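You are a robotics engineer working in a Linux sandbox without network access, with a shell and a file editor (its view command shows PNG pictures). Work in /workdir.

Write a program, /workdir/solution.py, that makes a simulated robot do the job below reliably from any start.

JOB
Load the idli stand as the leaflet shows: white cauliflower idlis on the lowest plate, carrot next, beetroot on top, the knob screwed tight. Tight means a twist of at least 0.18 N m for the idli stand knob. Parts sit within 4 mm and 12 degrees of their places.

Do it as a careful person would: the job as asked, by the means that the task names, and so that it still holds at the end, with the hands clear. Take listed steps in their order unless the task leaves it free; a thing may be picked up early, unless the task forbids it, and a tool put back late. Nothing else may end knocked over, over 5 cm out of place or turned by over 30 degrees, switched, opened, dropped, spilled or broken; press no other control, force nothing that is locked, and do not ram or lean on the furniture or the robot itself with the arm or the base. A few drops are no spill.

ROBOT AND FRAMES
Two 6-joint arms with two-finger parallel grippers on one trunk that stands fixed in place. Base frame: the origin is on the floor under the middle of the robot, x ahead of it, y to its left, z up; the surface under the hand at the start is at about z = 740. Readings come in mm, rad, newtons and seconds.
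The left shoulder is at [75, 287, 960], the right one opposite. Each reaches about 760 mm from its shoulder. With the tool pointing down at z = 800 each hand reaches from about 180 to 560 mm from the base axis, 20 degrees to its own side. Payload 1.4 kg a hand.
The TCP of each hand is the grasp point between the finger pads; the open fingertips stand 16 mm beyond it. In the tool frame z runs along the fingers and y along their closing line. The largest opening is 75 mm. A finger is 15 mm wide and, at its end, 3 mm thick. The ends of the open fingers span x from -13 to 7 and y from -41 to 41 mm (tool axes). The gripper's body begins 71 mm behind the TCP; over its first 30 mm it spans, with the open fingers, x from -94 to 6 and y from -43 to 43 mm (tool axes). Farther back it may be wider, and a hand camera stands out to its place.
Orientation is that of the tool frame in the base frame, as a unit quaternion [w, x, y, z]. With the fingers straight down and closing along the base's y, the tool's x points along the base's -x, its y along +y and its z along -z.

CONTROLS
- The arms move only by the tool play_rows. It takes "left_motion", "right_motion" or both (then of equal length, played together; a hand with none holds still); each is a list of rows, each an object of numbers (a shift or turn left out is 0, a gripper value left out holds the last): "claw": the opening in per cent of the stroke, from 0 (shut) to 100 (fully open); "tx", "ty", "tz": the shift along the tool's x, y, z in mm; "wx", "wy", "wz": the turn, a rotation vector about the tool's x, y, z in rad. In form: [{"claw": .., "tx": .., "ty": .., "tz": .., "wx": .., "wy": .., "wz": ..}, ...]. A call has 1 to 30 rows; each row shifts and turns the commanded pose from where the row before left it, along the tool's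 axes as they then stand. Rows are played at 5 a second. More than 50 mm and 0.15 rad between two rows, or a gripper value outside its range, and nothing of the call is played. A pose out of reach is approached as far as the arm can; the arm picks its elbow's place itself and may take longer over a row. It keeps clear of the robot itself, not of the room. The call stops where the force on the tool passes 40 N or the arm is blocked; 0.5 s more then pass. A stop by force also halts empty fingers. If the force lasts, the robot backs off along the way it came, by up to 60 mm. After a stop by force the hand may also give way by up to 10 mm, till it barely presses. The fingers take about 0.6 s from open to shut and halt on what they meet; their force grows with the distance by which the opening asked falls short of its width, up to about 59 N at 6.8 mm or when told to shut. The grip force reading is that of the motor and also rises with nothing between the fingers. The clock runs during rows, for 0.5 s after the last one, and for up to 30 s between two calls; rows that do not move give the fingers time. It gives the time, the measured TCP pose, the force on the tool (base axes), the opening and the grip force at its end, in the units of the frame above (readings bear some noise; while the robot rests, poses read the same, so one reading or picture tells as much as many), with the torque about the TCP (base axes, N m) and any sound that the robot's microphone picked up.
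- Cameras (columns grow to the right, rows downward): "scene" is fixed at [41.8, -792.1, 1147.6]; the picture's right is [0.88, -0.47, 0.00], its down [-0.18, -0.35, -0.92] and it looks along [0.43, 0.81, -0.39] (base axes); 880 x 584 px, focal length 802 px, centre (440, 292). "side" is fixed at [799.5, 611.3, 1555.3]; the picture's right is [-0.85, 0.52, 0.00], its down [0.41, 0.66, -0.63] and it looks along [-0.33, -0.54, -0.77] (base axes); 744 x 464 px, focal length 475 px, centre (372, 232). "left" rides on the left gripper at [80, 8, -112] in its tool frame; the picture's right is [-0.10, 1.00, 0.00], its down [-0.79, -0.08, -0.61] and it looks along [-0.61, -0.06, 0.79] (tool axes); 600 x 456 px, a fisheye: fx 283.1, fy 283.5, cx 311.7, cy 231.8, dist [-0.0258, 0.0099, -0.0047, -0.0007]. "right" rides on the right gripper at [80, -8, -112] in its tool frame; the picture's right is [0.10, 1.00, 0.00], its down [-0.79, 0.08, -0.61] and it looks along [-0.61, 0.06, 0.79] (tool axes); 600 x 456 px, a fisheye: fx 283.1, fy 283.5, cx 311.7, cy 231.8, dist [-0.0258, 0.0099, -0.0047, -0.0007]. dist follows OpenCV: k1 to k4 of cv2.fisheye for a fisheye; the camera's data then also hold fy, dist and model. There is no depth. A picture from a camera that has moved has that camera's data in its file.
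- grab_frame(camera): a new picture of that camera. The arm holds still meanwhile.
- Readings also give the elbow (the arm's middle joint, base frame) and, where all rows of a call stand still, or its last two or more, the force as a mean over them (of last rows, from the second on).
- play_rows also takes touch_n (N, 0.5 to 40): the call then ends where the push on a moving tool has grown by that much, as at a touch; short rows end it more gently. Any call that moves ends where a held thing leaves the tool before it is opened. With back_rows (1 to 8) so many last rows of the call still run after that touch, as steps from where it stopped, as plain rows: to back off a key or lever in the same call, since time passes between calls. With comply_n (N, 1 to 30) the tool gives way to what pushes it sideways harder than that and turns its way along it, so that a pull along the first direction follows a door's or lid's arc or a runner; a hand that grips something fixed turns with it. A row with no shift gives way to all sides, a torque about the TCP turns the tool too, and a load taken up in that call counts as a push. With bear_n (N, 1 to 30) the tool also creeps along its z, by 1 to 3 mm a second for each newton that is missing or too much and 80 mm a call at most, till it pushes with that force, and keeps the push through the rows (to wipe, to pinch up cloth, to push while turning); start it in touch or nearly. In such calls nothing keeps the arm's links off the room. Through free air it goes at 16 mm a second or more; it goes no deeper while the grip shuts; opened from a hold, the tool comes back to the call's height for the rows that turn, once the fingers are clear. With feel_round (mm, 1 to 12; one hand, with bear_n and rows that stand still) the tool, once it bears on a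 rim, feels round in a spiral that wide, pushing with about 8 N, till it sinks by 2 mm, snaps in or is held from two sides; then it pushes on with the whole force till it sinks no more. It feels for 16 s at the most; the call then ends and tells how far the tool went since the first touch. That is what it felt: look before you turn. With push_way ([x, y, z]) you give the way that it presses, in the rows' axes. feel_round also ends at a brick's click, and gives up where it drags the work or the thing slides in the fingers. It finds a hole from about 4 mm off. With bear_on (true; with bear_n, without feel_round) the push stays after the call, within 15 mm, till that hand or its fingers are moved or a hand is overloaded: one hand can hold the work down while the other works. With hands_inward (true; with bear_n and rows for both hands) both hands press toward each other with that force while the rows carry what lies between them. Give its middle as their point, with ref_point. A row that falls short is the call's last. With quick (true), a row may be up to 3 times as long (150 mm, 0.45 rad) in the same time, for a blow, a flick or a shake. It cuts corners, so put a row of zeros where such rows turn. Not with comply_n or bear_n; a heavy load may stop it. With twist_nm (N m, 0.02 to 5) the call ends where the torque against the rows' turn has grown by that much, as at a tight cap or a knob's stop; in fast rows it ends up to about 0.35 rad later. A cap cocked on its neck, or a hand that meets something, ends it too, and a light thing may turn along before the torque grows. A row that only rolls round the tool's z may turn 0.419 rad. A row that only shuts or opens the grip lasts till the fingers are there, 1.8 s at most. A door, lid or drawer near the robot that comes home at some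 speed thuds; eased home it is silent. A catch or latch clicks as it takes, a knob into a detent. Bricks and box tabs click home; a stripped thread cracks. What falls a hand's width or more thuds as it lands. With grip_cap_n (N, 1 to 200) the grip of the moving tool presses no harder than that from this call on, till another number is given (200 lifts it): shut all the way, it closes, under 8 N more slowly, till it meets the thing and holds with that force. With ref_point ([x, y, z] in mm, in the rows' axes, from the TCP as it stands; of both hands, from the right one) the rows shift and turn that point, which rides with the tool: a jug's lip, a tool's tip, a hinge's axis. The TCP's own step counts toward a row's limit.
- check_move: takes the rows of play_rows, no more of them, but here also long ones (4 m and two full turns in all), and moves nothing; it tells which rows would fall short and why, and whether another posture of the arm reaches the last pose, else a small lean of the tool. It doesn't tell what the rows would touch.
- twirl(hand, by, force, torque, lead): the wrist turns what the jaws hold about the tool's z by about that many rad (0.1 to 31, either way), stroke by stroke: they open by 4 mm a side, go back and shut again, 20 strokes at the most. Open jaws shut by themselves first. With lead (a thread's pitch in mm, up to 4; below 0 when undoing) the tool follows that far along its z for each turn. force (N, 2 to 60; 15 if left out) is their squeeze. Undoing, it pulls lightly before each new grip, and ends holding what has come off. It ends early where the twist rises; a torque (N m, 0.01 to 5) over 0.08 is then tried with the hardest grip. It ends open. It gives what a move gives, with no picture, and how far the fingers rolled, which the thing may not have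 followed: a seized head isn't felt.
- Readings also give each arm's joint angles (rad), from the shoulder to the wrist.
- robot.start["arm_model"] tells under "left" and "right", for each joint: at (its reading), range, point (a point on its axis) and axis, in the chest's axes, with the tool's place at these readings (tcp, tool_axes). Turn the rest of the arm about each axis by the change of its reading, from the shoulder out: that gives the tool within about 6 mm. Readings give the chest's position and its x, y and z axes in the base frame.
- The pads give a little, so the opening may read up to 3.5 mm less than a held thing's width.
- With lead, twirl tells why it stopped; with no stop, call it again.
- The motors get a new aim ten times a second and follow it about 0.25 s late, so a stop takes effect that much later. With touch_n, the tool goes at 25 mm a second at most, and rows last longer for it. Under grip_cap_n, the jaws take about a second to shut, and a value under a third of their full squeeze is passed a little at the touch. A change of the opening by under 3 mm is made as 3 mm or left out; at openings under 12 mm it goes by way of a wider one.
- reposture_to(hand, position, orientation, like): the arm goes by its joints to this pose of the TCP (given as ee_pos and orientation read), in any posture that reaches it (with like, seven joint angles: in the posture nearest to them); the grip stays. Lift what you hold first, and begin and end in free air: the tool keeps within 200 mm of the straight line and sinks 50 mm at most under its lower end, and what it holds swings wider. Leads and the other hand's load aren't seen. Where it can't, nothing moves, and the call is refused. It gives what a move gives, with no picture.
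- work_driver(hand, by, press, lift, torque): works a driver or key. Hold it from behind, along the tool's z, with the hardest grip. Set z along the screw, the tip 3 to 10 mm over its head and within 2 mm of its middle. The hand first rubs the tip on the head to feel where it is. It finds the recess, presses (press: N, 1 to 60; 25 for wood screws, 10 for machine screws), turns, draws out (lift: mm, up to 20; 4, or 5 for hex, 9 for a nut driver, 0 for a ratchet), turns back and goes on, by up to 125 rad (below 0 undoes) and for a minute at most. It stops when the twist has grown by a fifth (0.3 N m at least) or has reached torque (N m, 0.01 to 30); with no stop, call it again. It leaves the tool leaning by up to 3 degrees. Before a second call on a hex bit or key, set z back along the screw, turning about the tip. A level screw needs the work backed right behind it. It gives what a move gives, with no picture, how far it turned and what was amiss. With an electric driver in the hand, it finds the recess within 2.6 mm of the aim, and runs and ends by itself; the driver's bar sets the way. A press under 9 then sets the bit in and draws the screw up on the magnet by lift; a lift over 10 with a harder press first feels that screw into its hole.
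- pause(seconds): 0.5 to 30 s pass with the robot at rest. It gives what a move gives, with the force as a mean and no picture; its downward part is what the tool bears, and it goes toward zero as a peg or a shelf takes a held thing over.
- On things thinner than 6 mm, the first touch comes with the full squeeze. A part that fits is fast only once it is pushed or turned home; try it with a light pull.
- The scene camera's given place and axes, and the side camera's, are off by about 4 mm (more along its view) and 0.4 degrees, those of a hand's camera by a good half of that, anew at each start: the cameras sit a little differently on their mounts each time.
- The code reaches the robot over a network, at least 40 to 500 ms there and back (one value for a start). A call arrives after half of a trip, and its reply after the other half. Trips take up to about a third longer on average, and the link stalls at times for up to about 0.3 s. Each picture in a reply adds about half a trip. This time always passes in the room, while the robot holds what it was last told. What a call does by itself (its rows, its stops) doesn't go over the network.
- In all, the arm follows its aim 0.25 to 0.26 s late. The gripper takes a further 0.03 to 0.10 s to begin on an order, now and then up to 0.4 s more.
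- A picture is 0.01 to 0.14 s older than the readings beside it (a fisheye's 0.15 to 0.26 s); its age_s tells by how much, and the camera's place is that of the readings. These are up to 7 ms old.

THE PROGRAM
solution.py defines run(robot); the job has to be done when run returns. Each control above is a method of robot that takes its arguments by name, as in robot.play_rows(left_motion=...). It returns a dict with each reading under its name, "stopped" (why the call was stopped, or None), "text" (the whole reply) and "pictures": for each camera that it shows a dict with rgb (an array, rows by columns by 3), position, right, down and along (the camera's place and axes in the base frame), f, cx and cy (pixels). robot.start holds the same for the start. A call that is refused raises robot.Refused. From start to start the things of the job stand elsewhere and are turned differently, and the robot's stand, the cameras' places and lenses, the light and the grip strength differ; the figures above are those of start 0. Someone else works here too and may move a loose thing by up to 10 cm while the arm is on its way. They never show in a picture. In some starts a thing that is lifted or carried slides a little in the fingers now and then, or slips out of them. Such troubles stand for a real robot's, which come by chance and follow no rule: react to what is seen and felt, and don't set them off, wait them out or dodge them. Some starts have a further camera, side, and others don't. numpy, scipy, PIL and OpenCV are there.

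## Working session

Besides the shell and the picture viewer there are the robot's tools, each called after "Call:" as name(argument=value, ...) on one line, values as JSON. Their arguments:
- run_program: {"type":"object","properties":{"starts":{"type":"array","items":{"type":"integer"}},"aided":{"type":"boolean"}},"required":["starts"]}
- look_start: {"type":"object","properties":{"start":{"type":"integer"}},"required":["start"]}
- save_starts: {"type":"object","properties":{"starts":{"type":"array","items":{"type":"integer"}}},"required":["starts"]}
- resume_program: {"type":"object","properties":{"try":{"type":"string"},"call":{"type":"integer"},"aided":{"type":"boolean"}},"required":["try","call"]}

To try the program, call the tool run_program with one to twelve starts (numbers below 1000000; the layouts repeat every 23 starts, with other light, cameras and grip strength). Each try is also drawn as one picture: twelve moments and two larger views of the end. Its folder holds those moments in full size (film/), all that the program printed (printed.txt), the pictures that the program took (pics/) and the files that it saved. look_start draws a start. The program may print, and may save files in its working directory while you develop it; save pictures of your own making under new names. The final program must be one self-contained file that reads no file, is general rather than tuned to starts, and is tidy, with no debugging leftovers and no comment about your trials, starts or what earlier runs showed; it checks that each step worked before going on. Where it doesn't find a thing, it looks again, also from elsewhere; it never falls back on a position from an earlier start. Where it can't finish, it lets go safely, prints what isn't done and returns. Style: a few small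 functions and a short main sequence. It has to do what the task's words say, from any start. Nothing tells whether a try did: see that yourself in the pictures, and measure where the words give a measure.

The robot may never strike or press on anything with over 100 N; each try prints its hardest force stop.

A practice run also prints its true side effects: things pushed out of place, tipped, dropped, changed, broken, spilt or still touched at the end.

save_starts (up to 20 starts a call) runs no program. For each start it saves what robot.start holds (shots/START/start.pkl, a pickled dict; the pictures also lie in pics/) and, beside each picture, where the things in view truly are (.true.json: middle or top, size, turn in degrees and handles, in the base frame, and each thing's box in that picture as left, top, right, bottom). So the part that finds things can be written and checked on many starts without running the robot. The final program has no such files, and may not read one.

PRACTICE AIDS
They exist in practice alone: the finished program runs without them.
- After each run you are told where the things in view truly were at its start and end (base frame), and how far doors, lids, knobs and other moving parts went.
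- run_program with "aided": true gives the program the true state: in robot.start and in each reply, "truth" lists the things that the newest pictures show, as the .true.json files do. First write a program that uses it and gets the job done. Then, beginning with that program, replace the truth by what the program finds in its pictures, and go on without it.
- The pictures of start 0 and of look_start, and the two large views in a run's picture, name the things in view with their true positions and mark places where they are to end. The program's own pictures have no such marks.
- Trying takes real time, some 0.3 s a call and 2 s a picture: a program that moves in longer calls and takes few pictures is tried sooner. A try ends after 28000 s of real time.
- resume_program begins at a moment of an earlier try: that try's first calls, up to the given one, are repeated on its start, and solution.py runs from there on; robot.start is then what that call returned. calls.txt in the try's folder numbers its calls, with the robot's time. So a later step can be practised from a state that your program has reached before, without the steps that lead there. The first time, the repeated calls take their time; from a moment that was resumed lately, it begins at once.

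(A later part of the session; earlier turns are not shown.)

View /workdir/tmp/leaf.png

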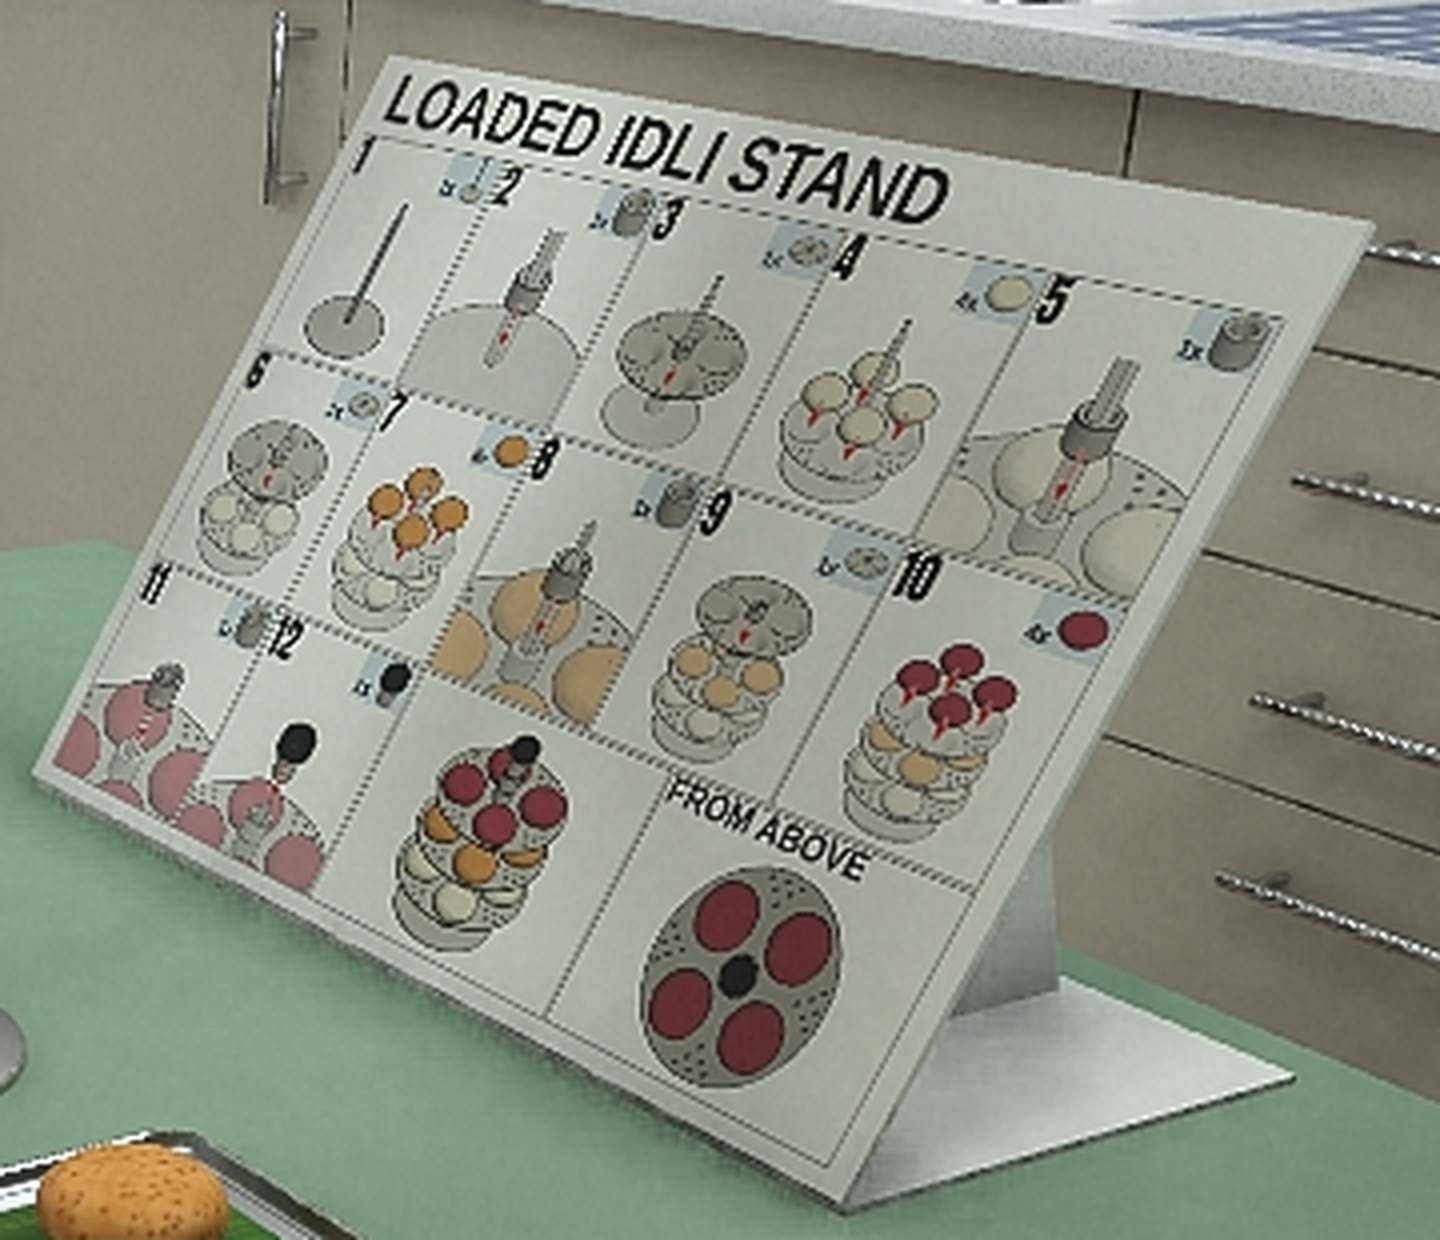

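View /workdir/tmp/scenes.png

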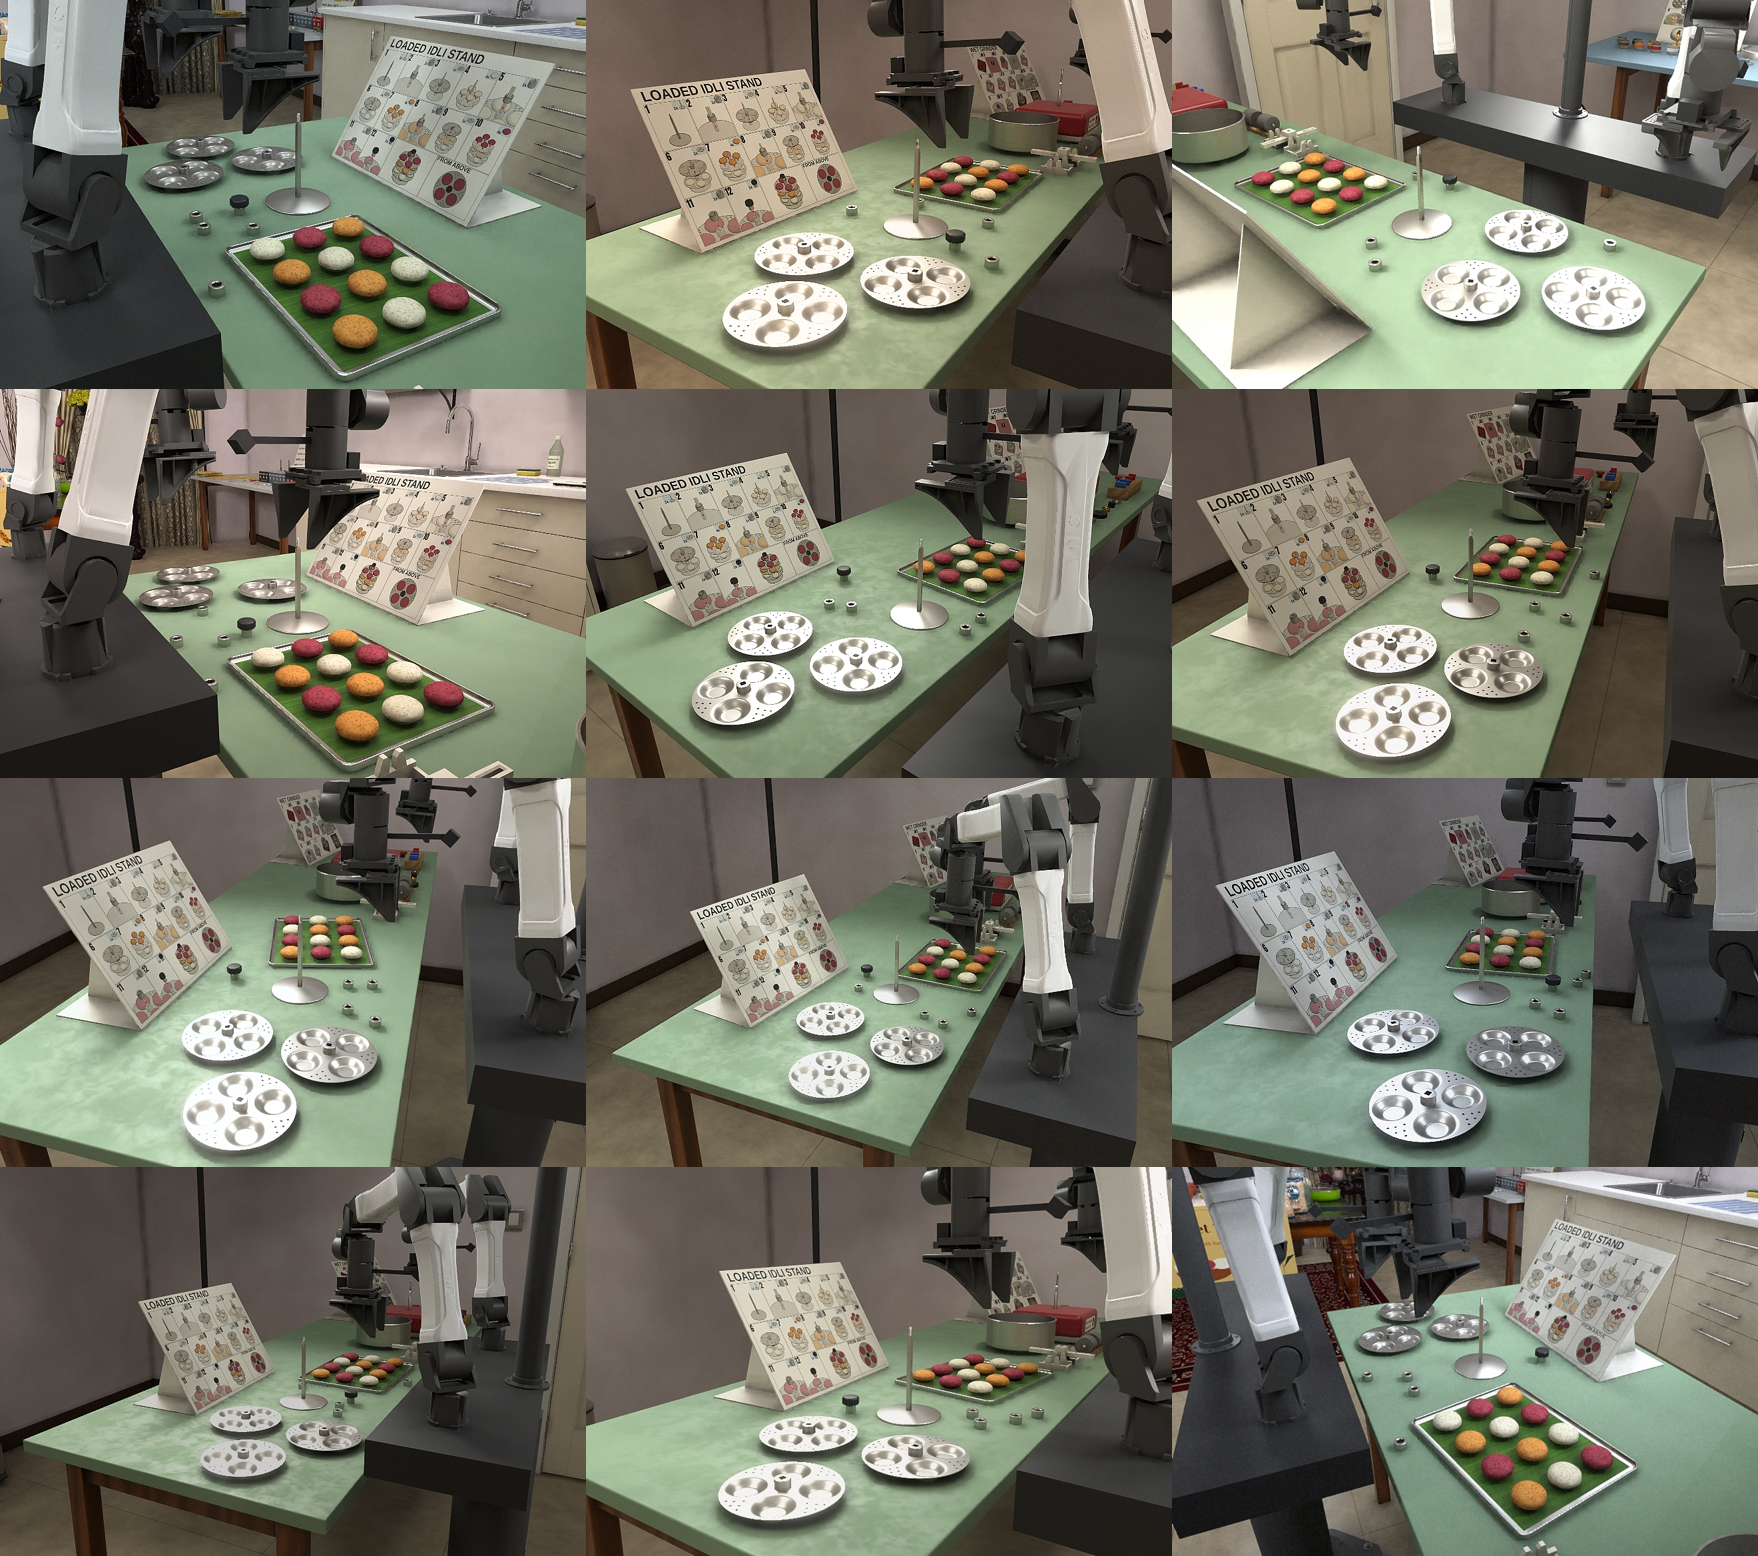

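```bash
cd /workdir; python3 -c "
from PIL import Image
import cv2,numpy as np
im=Image.open('shots/1/pics/000_scene.png'); im.crop((180,230,680,560)).resize((1750,1155),Image.LANCZOS).save('tmp/a.png')
im=cv2.imread('shots/1/pics/000_scene.png')
src=np.float32([[64,135],[327,102],[408,290],[170,380]]); dst=np.float32([[0,0],[1500,0],[1500,1100],[0,1100]])
cv2.imwrite('tmp/b.png',cv2.warpPerspective(im,cv2.getPerspectiveTransform(src,dst),(1500,1100),flags=cv2.INTER_CUBIC))
"
python3 - <<'E'
import json,glob
for s in range(40):
    th={}
    for f in glob.glob(f'/workdir/shots/{s}/pics/*.true.json'):
        for t in json.load(open(f))['things']:
            th[(t['name'],tuple(t['centre']))]=t
    print(s,len(th),[(k[0].replace('idli ',''),[int(x) for x in k[1][:2]],int(t['yaw'])) for k,t in sorted(th.items()) if 'small' not in k[0]])
    if s<3: print({(t['name'],tuple(t['size']),tuple(t['foot_top_z'])) for t in th.values()})
E
```

```text
0 16 [('plate', [329, 225], -91), ('plate', [420, 385], -105), ('plate', [522, 231], -56), ('stand foot', [483, 14], -86), ('spacer', [238, -206], -54), ('spacer', [283, -27], -108), ('spacer', [355, -66], 67)]
{('spacer', (23.0, 23.0, 16.0), (740.0, 756.0)), ('small cauliflower idli', (52.0, 52.0, 27.0), (744.0, 771.0)), ('idli plate', (161.0, 161.0, 28.0), (740.0, 768.0)), ('small carrot idli', (52.0, 52.0, 27.0), (744.0, 771.0)), ('idli stand foot', (124.0, 124.0, 171.0), (740.0, 911.0)), ('small beetroot idli', (52.0, 52.0, 27.0), (744.0, 771.0))}
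1 16 [('plate', [371, 264], -84), ('plate', [470, 435], -105), ('plate', [570, 283], -59), ('stand foot', [488, 58], -93), ('spacer', [373, -19], -69), ('spacer', [538, -43], 154), ('spacer', [630, 71], 151)]
{('spacer', (23.0, 23.0, 16.0), (740.0, 756.0)), ('small cauliflower idli', (52.0, 52.0, 27.0), (744.0, 771.0)), ('idli plate', (161.0, 161.0, 28.0), (740.0, 768.0)), ('small carrot idli', (52.0, 52.0, 27.0), (744.0, 771.0)), ('idli stand foot', (124.0, 124.0, 171.0), (740.0, 911.0)), ('small beetroot idli', (52.0, 52.0, 27.0), (744.0, 771.0))}
2 16 [('plate', [362, 137], -80), ('plate', [470, 335], -105), ('plate', [578, 170], -57), ('stand foot', [458, -53], -90), ('spacer', [305, 288], 6), ('spacer', [581, -68], 68), ('spacer', [626, -8], 139)]
{('spacer', (23.0, 23.0, 16.0), (740.0, 756.0)), ('small cauliflower idli', (52.0, 52.0, 27.0), (744.0, 771.0)), ('idli plate', (161.0, 161.0, 28.0), (740.0, 768.0)), ('small carrot idli', (52.0, 52.0, 27.0), (744.0, 771.0)), ('idli stand foot', (124.0, 124.0, 171.0), (740.0, 911.0)), ('small beetroot idli', (52.0, 52.0, 27.0), (744.0, 771.0))}
3 16 [('plate', [332, 215], -92), ('plate', [420, 385], -105), ('plate', [541, 152], -11), ('stand foot', [491, -45], 175), ('spacer', [249, -33], -169), ('spacer', [322, -72], 89), ('spacer', [348, 97], -31)]
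4 16 [('plate', [431, 212], -87), ('plate', [520, 385], -105), ('plate', [629, 241], -50), ('stand foot', [455, -12], -75), ('spacer', [342, -10], 25), ('spacer', [580, 61], 142), ('spacer', [626, 82], -154)]
5 16 [('plate', [425, 215], -80), ('plate', [520, 385], -105), ('plate', [615, 215], -55), ('stand foot', [548, -13], -142), ('spacer', [323, -254], -132), ('spacer', [347, -12], 1), ('spacer', [417, -41], -108)]
6 16 [('plate', [378, 315], -88), ('plate', [470, 485], -105), ('plate', [565, 313], -59), ('stand foot', [493, 94], -93), ('spacer', [317, 189], 153), ('spacer', [376, 158], -117), ('spacer', [396, 51], -143)]
7 16 [('plate', [368, 168], -84), ('plate', [470, 335], -105), ('plate', [578, 134], 5), ('stand foot', [493, -74], -88), ('spacer', [325, 41], -39), ('spacer', [380, 17], -15), ('spacer', [594, -53], -67)]
8 16 [('plate', [375, 265], -80), ('plate', [470, 435], -105), ('plate', [595, 252], -52), ('stand foot', [484, 29], -99), ('spacer', [285, -64], -164), ('spacer', [313, 102], -44), ('spacer', [364, 70], 165)]
9 16 [('plate', [325, 215], -80), ('plate', [420, 385], -105), ('plate', [524, 207], -57), ('stand foot', [469, 15], -89), ('spacer', [267, -244], 72), ('spacer', [354, 68], 13), ('spacer', [369, 17], 20)]
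10 16 [('plate', [381, 243], -87), ('plate', [470, 435], -105), ('plate', [574, 263], -55), ('stand foot', [500, 60], -90), ('spacer', [292, -65], -96), ('spacer', [359, 48], -3), ('spacer', [393, 5], 102)]
11 16 [('plate', [325, 115], -80), ('plate', [420, 285], -105), ('plate', [520, 116], -52), ('stand foot', [485, -93], 70), ('spacer', [229, -52], 147), ('spacer', [233, -306], 147), ('spacer', [307, -149], -75)]
12 16 [('plate', [319, 103], -74), ('plate', [420, 285], -105), ('plate', [519, 118], -62), ('stand foot', [541, -94], 24), ('spacer', [306, -119], 172), ('spacer', [406, -159], -92), ('spacer', [409, -57], -133)]
13 16 [('plate', [379, 243], -85), ('plate', [470, 435], -105), ('plate', [576, 267], -54), ('stand foot', [548, 71], -95), ('spacer', [297, 427], -160), ('spacer', [382, 18], -71), ('spacer', [449, 36], -165)]
14 16 [('plate', [375, 165], -80), ('plate', [470, 335], -105), ('plate', [603, 156], -74), ('stand foot', [564, -53], 140), ('spacer', [360, -63], 165), ('spacer', [392, 28], 2), ('spacer', [403, -42], 83)]
15 16 [('plate', [279, 252], -89), ('plate', [370, 435], -105), ('plate', [491, 288], -50), ('stand foot', [513, 42], -103), ('spacer', [216, -10], 123), ('spacer', [319, 22], 110), ('spacer', [403, 26], -20)]
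16 16 [('plate', [322, 314], -87), ('plate', [420, 485], -105), ('plate', [521, 254], -68), ('stand foot', [461, 68], -87), ('spacer', [250, 4], 127), ('spacer', [298, 189], 104), ('spacer', [351, 74], -13)]
17 16 [('plate', [372, 107], -84), ('plate', [470, 285], -105), ('plate', [572, 134], -66), ('stand foot', [534, -103], -88), ('spacer', [323, -56], -136), ('spacer', [387, -35], -153), ('spacer', [611, -243], -16)]
18 16 [('plate', [375, 265], -80), ('plate', [470, 435], -105), ('plate', [605, 301], -87), ('stand foot', [520, 17], 108), ('spacer', [315, -28], -176), ('spacer', [324, 105], 126), ('spacer', [361, 10], 59)]
19 16 [('plate', [317, 200], -80), ('plate', [420, 385], -105), ('plate', [535, 250], -50), ('stand foot', [449, 10], -91), ('spacer', [284, -14], 174), ('spacer', [323, -81], -33), ('spacer', [611, -133], -81)]
20 16 [('plate', [425, 115], -80), ('plate', [520, 285], -105), ('plate', [622, 137], -53), ('stand foot', [637, -108], 39), ('spacer', [375, 248], 121), ('spacer', [376, -28], -134), ('spacer', [499, -17], 179)]
21 16 [('plate', [325, 315], -80), ('plate', [420, 485], -105), ('plate', [516, 319], -53), ('stand foot', [514, 110], 178), ('spacer', [277, 461], 148), ('spacer', [336, 101], -105), ('spacer', [369, 36], 44)]
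22 16 [('plate', [325, 215], -80), ('plate', [420, 385], -105), ('plate', [525, 215], -57), ('stand foot', [454, 3], -109), ('spacer', [303, 63], -170), ('spacer', [320, 13], -86), ('spacer', [324, -392], 159)]
23 16 [('plate', [329, 225], -91), ('plate', [420, 385], -105), ('plate', [522, 231], -56), ('stand foot', [483, 14], -86), ('spacer', [238, -206], -54), ('spacer', [283, -27], -108), ('spacer', [355, -66], 67)]
24 16 [('plate', [371, 264], -84), ('plate', [470, 435], -105), ('plate', [570, 283], -59), ('stand foot', [488, 58], -93), ('spacer', [373, -19], -69), ('spacer', [538, -43], 154), ('spacer', [630, 71], 151)]
25 16 [('plate', [362, 137], -80), ('plate', [470, 335], -105), ('plate', [578, 170], -57), ('stand foot', [458, -53], -90), ('spacer', [305, 288], 6), ('spacer', [581, -68], 68), ('spacer', [626, -8], 139)]
26 16 [('plate', [332, 215], -92), ('plate', [420, 385], -105), ('plate', [541, 152], -11), ('stand foot', [491, -45], 175), ('spacer', [249, -33], -169), ('spacer', [322, -72], 89), ('spacer', [348, 97], -31)]
27 16 [('plate', [431, 212], -87), ('plate', [520, 385], -105), ('plate', [629, 241], -50), ('stand foot', [455, -12], -75), ('spacer', [342, -10], 25), ('spacer', [580, 61], 142), ('spacer', [626, 82], -154)]
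28 16 [('plate', [425, 215], -80), ('plate', [520, 385], -105), ('plate', [615, 215], -55), ('stand foot', [548, -13], -142), ('spacer', [323, -254], -132), ('spacer', [347, -12], 1), ('spacer', [417, -41], -108)]
29 16 [('plate', [378, 315], -88), ('plate', [470, 485], -105), ('plate', [565, 313], -59), ('stand foot', [493, 94], -93), ('spacer', [317, 189], 153), ('spacer', [376, 158], -117), ('spacer', [396, 51], -143)]
30 16 [('plate', [368, 168], -84), ('plate', [470, 335], -105), ('plate', [578, 134], 5), ('stand foot', [493, -74], -88), ('spacer', [325, 41], -39), ('spacer', [380, 17], -15), ('spacer', [594, -53], -67)]
31 16 [('plate', [375, 265], -80), ('plate', [470, 435], -105), ('plate', [595, 252], -52), ('stand foot', [484, 29], -99), ('spacer', [285, -64], -164), ('spacer', [313, 102], -44), ('spacer', [364, 70], 165)]
32 16 [('plate', [325, 215], -80), ('plate', [420, 385], -105), ('plate', [524, 207], -57), ('stand foot', [469, 15], -89), ('spacer', [267, -244], 72), ('spacer', [354, 68], 13), ('spacer', [369, 17], 20)]
33 16 [('plate', [381, 243], -87), ('plate', [470, 435], -105), ('plate', [574, 263], -55), ('stand foot', [500, 60], -90), ('spacer', [292, -65], -96), ('spacer', [359, 48], -3), ('spacer', [393, 5], 102)]
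34 16 [('plate', [325, 115], -80), ('plate', [420, 285], -105), ('plate', [520, 116], -52), ('stand foot', [485, -93], 70), ('spacer', [229, -52], 147), ('spacer', [233, -306], 147), ('spacer', [307, -149], -75)]
35 16 [('plate', [319, 103], -74), ('plate', [420, 285], -105), ('plate', [519, 118], -62), ('stand foot', [541, -94], 24), ('spacer', [306, -119], 172), ('spacer', [406, -159], -92), ('spacer', [409, -57], -133)]
36 16 [('plate', [379, 243], -85), ('plate', [470, 435], -105), ('plate', [576, 267], -54), ('stand foot', [548, 71], -95), ('spacer', [297, 427], -160), ('spacer', [382, 18], -71), ('spacer', [449, 36], -165)]
37 16 [('plate', [375, 165], -80), ('plate', [470, 335], -105), ('plate', [603, 156], -74), ('stand foot', [564, -53], 140), ('spacer', [360, -63], 165), ('spacer', [392, 28], 2), ('spacer', [403, -42], 83)]
38 16 [('plate', [279, 252], -89), ('plate', [370, 435], -105), ('plate', [491, 288], -50), ('stand foot', [513, 42], -103), ('spacer', [216, -10], 123), ('spacer', [319, 22], 110), ('spacer', [403, 26], -20)]
39 16 [('plate', [322, 314], -87), ('plate', [420, 485], -105), ('plate', [521, 254], -68), ('stand foot', [461, 68], -87), ('spacer', [250, 4], 127), ('spacer', [298, 189], 104), ('spacer', [351, 74], -13)]
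```

View /workdir/tmp/a.png

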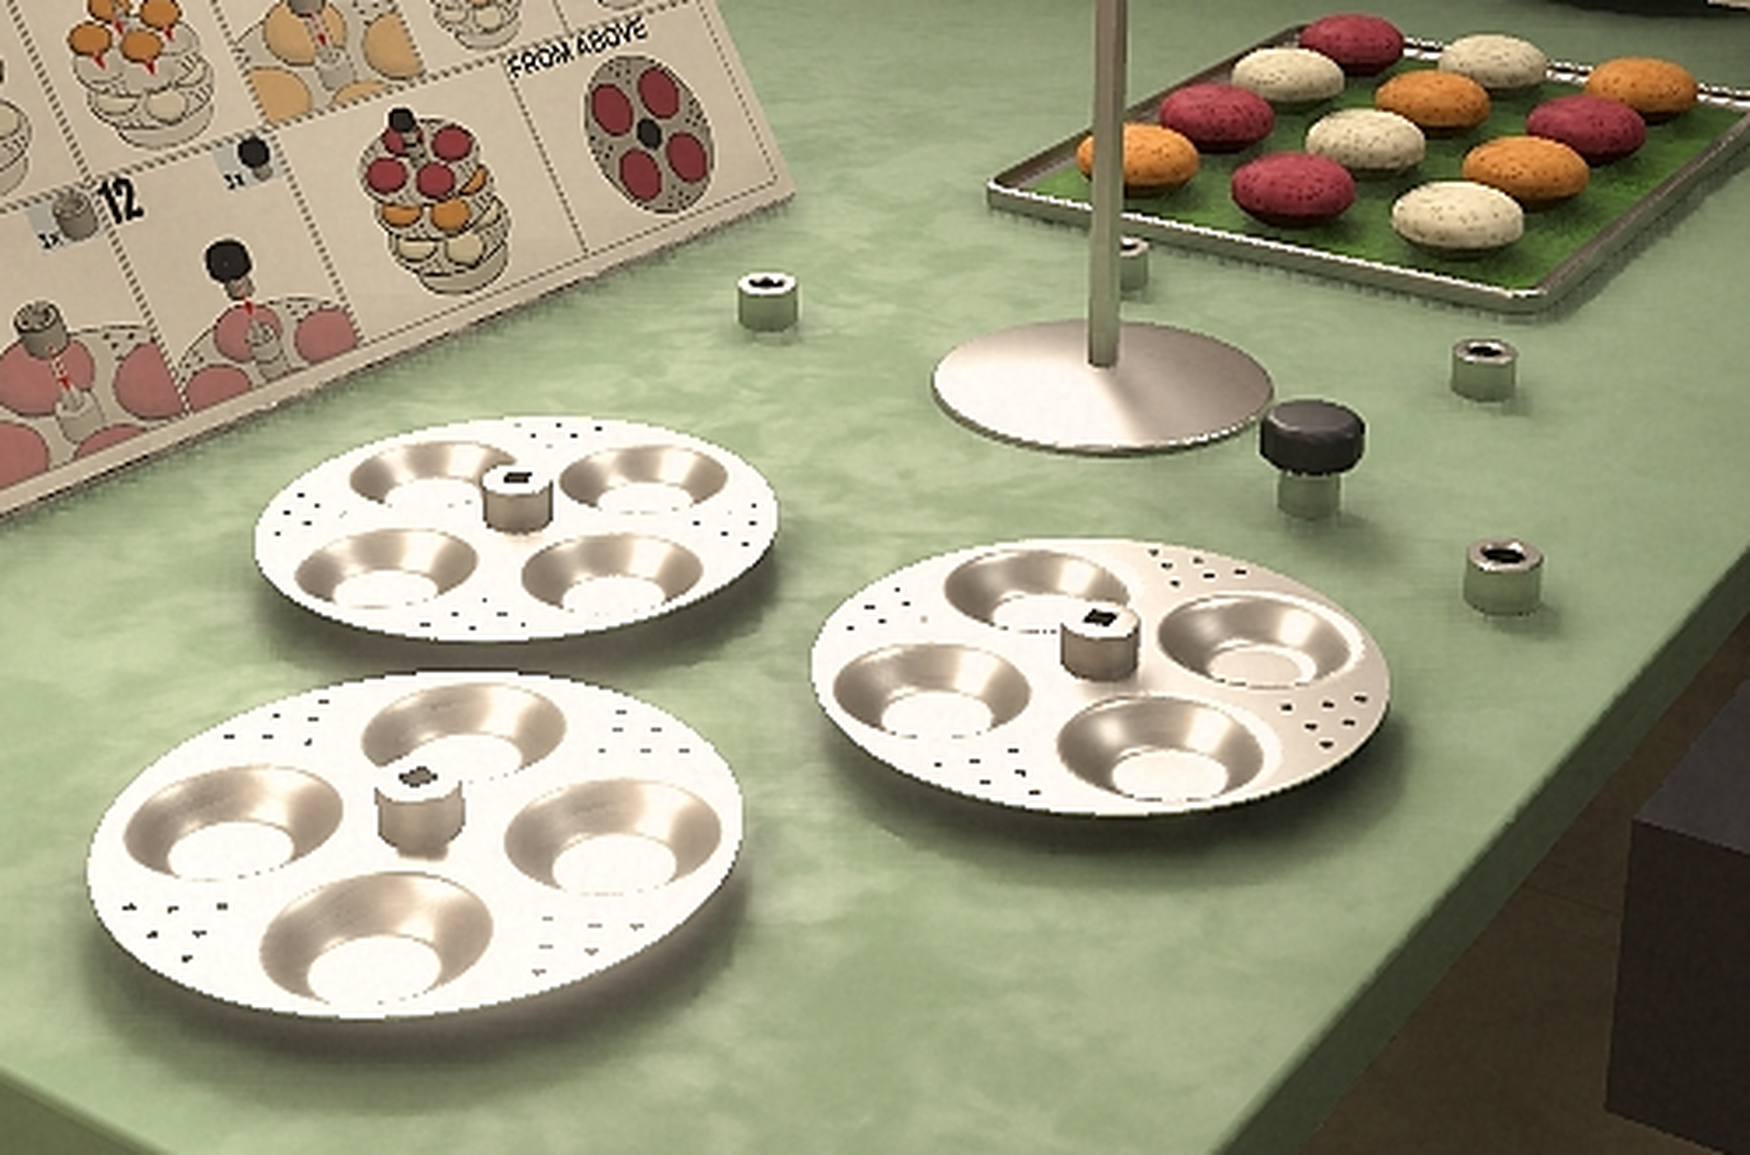

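View /workdir/tmp/b.png

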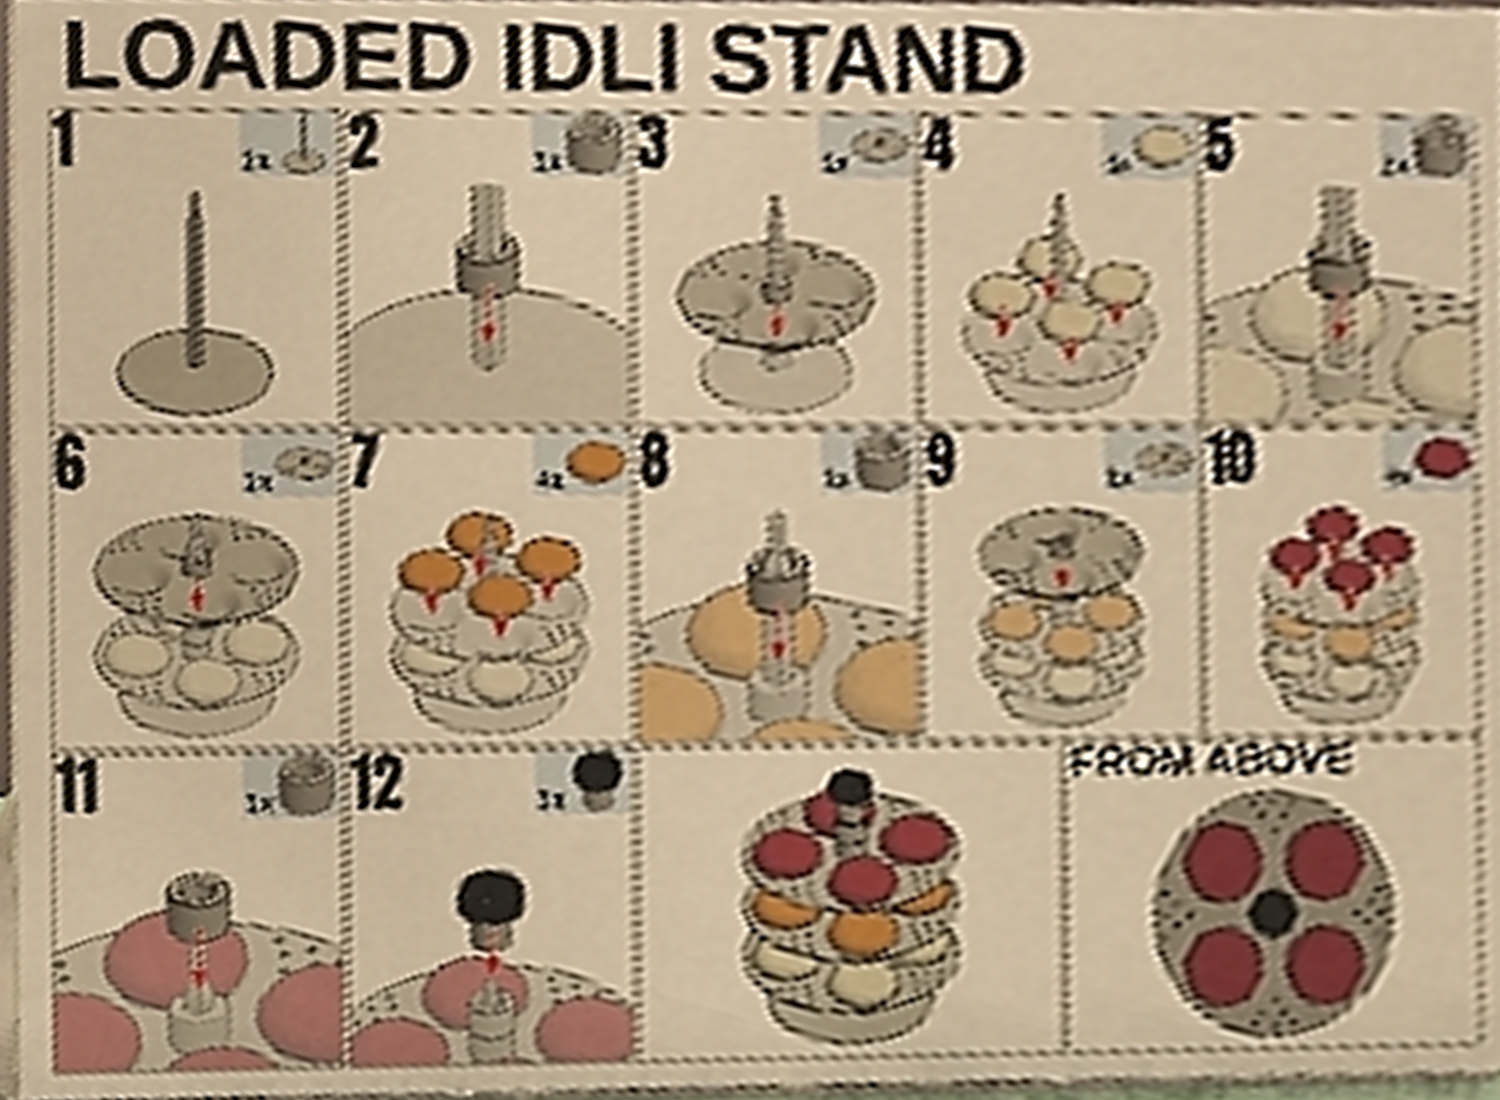

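```bash
cd /workdir; python3 - <<'E'
from PIL import Image
import json
W=Image.new('RGB',(1800,1000))
for i,s in enumerate([0,1,2,3,4,5,6,8,10,11]):
    t=[t for t in json.load(open(f'shots/{s}/pics/000_scene.true.json'))['things'] if 'foot' in t['name']][0]
    b=t['box']; cx=(b[0]+b[2])//2
    W.paste(Image.open(f'shots/{s}/pics/000_scene.png').crop((cx-18,b[1]-10,cx+18,b[1]+190)).resize((180,1000),Image.LANCZOS),(i*180,0))
W.save('tmp/a.png')
W=Image.new('RGB',(1800,912+456))
for i,(s,c) in enumerate([(0,'left'),(0,'right'),(1,'left'),(1,'right'),(2,'left'),(2,'right'),(3,'left'),(3,'right'),(8,'right')]):
    W.paste(Image.open(f'shots/{s}/pics/000_{c}.png'),((i%3)*600,(i//3)*456))
W.save('tmp/b.png')
E
for s in 0 1 2 3 4 5 23 24; do python3 -c "
import pickle
s=pickle.load(open('shots/$s/start.pkl','rb'))
print($s,s['left_ee_pos'],s['left_orientation'],s['right_ee_pos'],s['right_orientation'],s['chest position'],s['arm_model']['left']['point'][0])
for k,v in s['pictures'].items(): print('   ',k,v['rgb'].shape,v['position'],v['f'],v['cx'],v['cy'],v.get('dist'))
"; done
```

```text
0 [257.4, 88.6, 1002.9] [0.002, 0.002, 1.0, -0.009] [309.1, -124.0, 963.4] [0.002, -0.004, 1.0, 0.008] [-0.0, 0.2, 960.0] [60.0, 300.0, -40.9]
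    scene (584, 880, 3) [  41.8 -792.1 1147.6] 802.2 440.0 292.0 None
    right (456, 600, 3) [ 228.4 -134.3 1074.1] 283.1 311.7 231.8 [-0.0258  0.0099 -0.0047 -0.0007]
    left (456, 600, 3) [ 176.5   98.3 1114.3] 283.1 311.7 231.8 [-0.0258  0.0099 -0.0047 -0.0007]
    side (464, 744, 3) [ 799.5  611.3 1555.3] 475.4 372.0 232.0 None
1 [353.8, 184.4, 965.1] [0.014, 0.001, 1.0, -0.001] [264.5, -464.9, 961.2] [-0.003, 0.003, 1.0, 0.001] [-0.0, 0.1, 960.1] [60.0, 300.0, -40.9]
    scene (584, 880, 3) [  19.5  892.  1130.1] 802.3 440.0 292.0 None
    right (456, 600, 3) [ 184.9 -472.4 1073. ] 283.1 311.7 231.8 [-0.0258  0.0099 -0.0047 -0.0007]
    left (456, 600, 3) [ 270.6  191.6 1074.7] 283.1 311.7 231.8 [-0.0258  0.0099 -0.0047 -0.0007]
    side (464, 744, 3) [ 186.2 -578.  1655.8] 569.9 372.0 232.0 None
2 [293.5, 407.2, 959.5] [-0.01, -0.002, 1.0, 0.008] [217.0, -511.5, 963.9] [0.003, 0.002, 1.0, -0.007] [-0.0, 0.0, 960.1] [60.0, 300.0, -40.9]
    scene (584, 880, 3) [1133.1  601.3 1277.9] 789.5 440.0 292.0 None
    right (456, 600, 3) [ 136.  -517.6 1075. ] 283.1 311.7 231.8 [-0.0258  0.0099 -0.0047 -0.0007]
    left (456, 600, 3) [ 215.6  412.  1073.1] 283.1 311.7 231.8 [-0.0258  0.0099 -0.0047 -0.0007]
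    side (464, 744, 3) [  80.3  636.7 2011.7] 637.4 372.0 232.0 None
3 [266.1, 70.5, 996.6] [0.003, 0.0, 1.0, 0.008] [365.3, -244.8, 963.8] [0.005, -0.001, 1.0, 0.007] [-0.0, -0.0, 959.9] [60.0, 300.0, -40.9]
    scene (584, 880, 3) [   8.1 -827.1 1092.1] 748.8 440.0 292.0 None
    right (456, 600, 3) [ 283.6 -254.6 1074. ] 283.1 311.7 231.8 [-0.0258  0.0099 -0.0047 -0.0007]
    left (456, 600, 3) [ 185.2   75.8 1108. ] 283.1 311.7 231.8 [-0.0258  0.0099 -0.0047 -0.0007]
    side (464, 744, 3) [1040.8  -22.3 1654.6] 637.4 372.0 232.0 None
4 [253.3, 97.5, 1022.0] [-0.001, 0.003, 1.0, -0.009] [242.3, -484.9, 1001.0] [-0.002, 0.003, 1.0, -0.004] [0.1, -0.1, 960.0] [60.0, 300.0, -40.9]
    scene (584, 880, 3) [ -77.8  746.5 1269.6] 754.6 440.0 292.0 None
    right (456, 600, 3) [ 162.2 -491.4 1112.6] 283.1 311.7 231.8 [-0.0258  0.0099 -0.0047 -0.0007]
    left (456, 600, 3) [ 173.5  106.7 1133.9] 283.1 311.7 231.8 [-0.0258  0.0099 -0.0047 -0.0007]
    side (464, 744, 3) [1228.7 -466.5 1426.7] 596.2 372.0 232.0 None
5 [325.1, 89.8, 964.2] [0.008, 0.001, 1.0, 0.002] [241.7, -488.8, 1008.9] [-0.003, 0.002, 1.0, -0.007] [-0.0, -0.1, 960.0] [60.0, 300.0, -40.9]
    scene (584, 880, 3) [ 211.6  912.4 1228.4] 784.5 440.0 292.0 None
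    right (456, 600, 3) [ 161.8 -494.6 1120.9] 283.1 311.7 231.8 [-0.0258  0.0099 -0.0047 -0.0007]
    left (456, 600, 3) [ 243.2   96.6 1074.6] 283.1 311.7 231.8 [-0.0258  0.0099 -0.0047 -0.0007]
    side (464, 744, 3) [1257.8 -284.  1526.4] 619.9 372.0 232.0 None
23 [321.1, 102.7, 984.8] [0.009, 0.001, 1.0, -0.002] [342.8, -196.1, 963.4] [0.003, -0.002, 1.0, 0.007] [0.0, -0.0, 959.8] [60.0, 300.0, -40.9]
    scene (584, 880, 3) [  28.2  848.7 1170.5] 784.4 440.0 292.0 None
    right (456, 600, 3) [ 261.7 -206.3 1073.9] 283.1 311.7 231.8 [-0.0258  0.0099 -0.0047 -0.0007]
    left (456, 600, 3) [ 238.9  110.3 1094.9] 283.1 311.7 231.8 [-0.0258  0.0099 -0.0047 -0.0007]
    side (464, 744, 3) [1048.7 -422.  1443.6] 637.4 372.0 232.0 None
24 [260.7, 88.7, 1021.5] [0.01, 0.002, 1.0, -0.007] [262.4, -460.3, 1014.6] [-0.001, 0.003, 1.0, -0.005] [0.1, 0.1, 959.9] [60.0, 300.0, -40.9]
    scene (584, 880, 3) [ 281.3  952.2 1272.1] 718.6 440.0 292.0 None
    right (456, 600, 3) [ 182.4 -466.8 1126.1] 283.1 311.7 231.8 [-0.0258  0.0099 -0.0047 -0.0007]
    left (456, 600, 3) [ 178.1   97.7 1131.3] 283.1 311.7 231.8 [-0.0258  0.0099 -0.0047 -0.0007]
    side (464, 744, 3) [  658.9 -1008.5  1764.9] 637.4 372.0 232.0 None
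```

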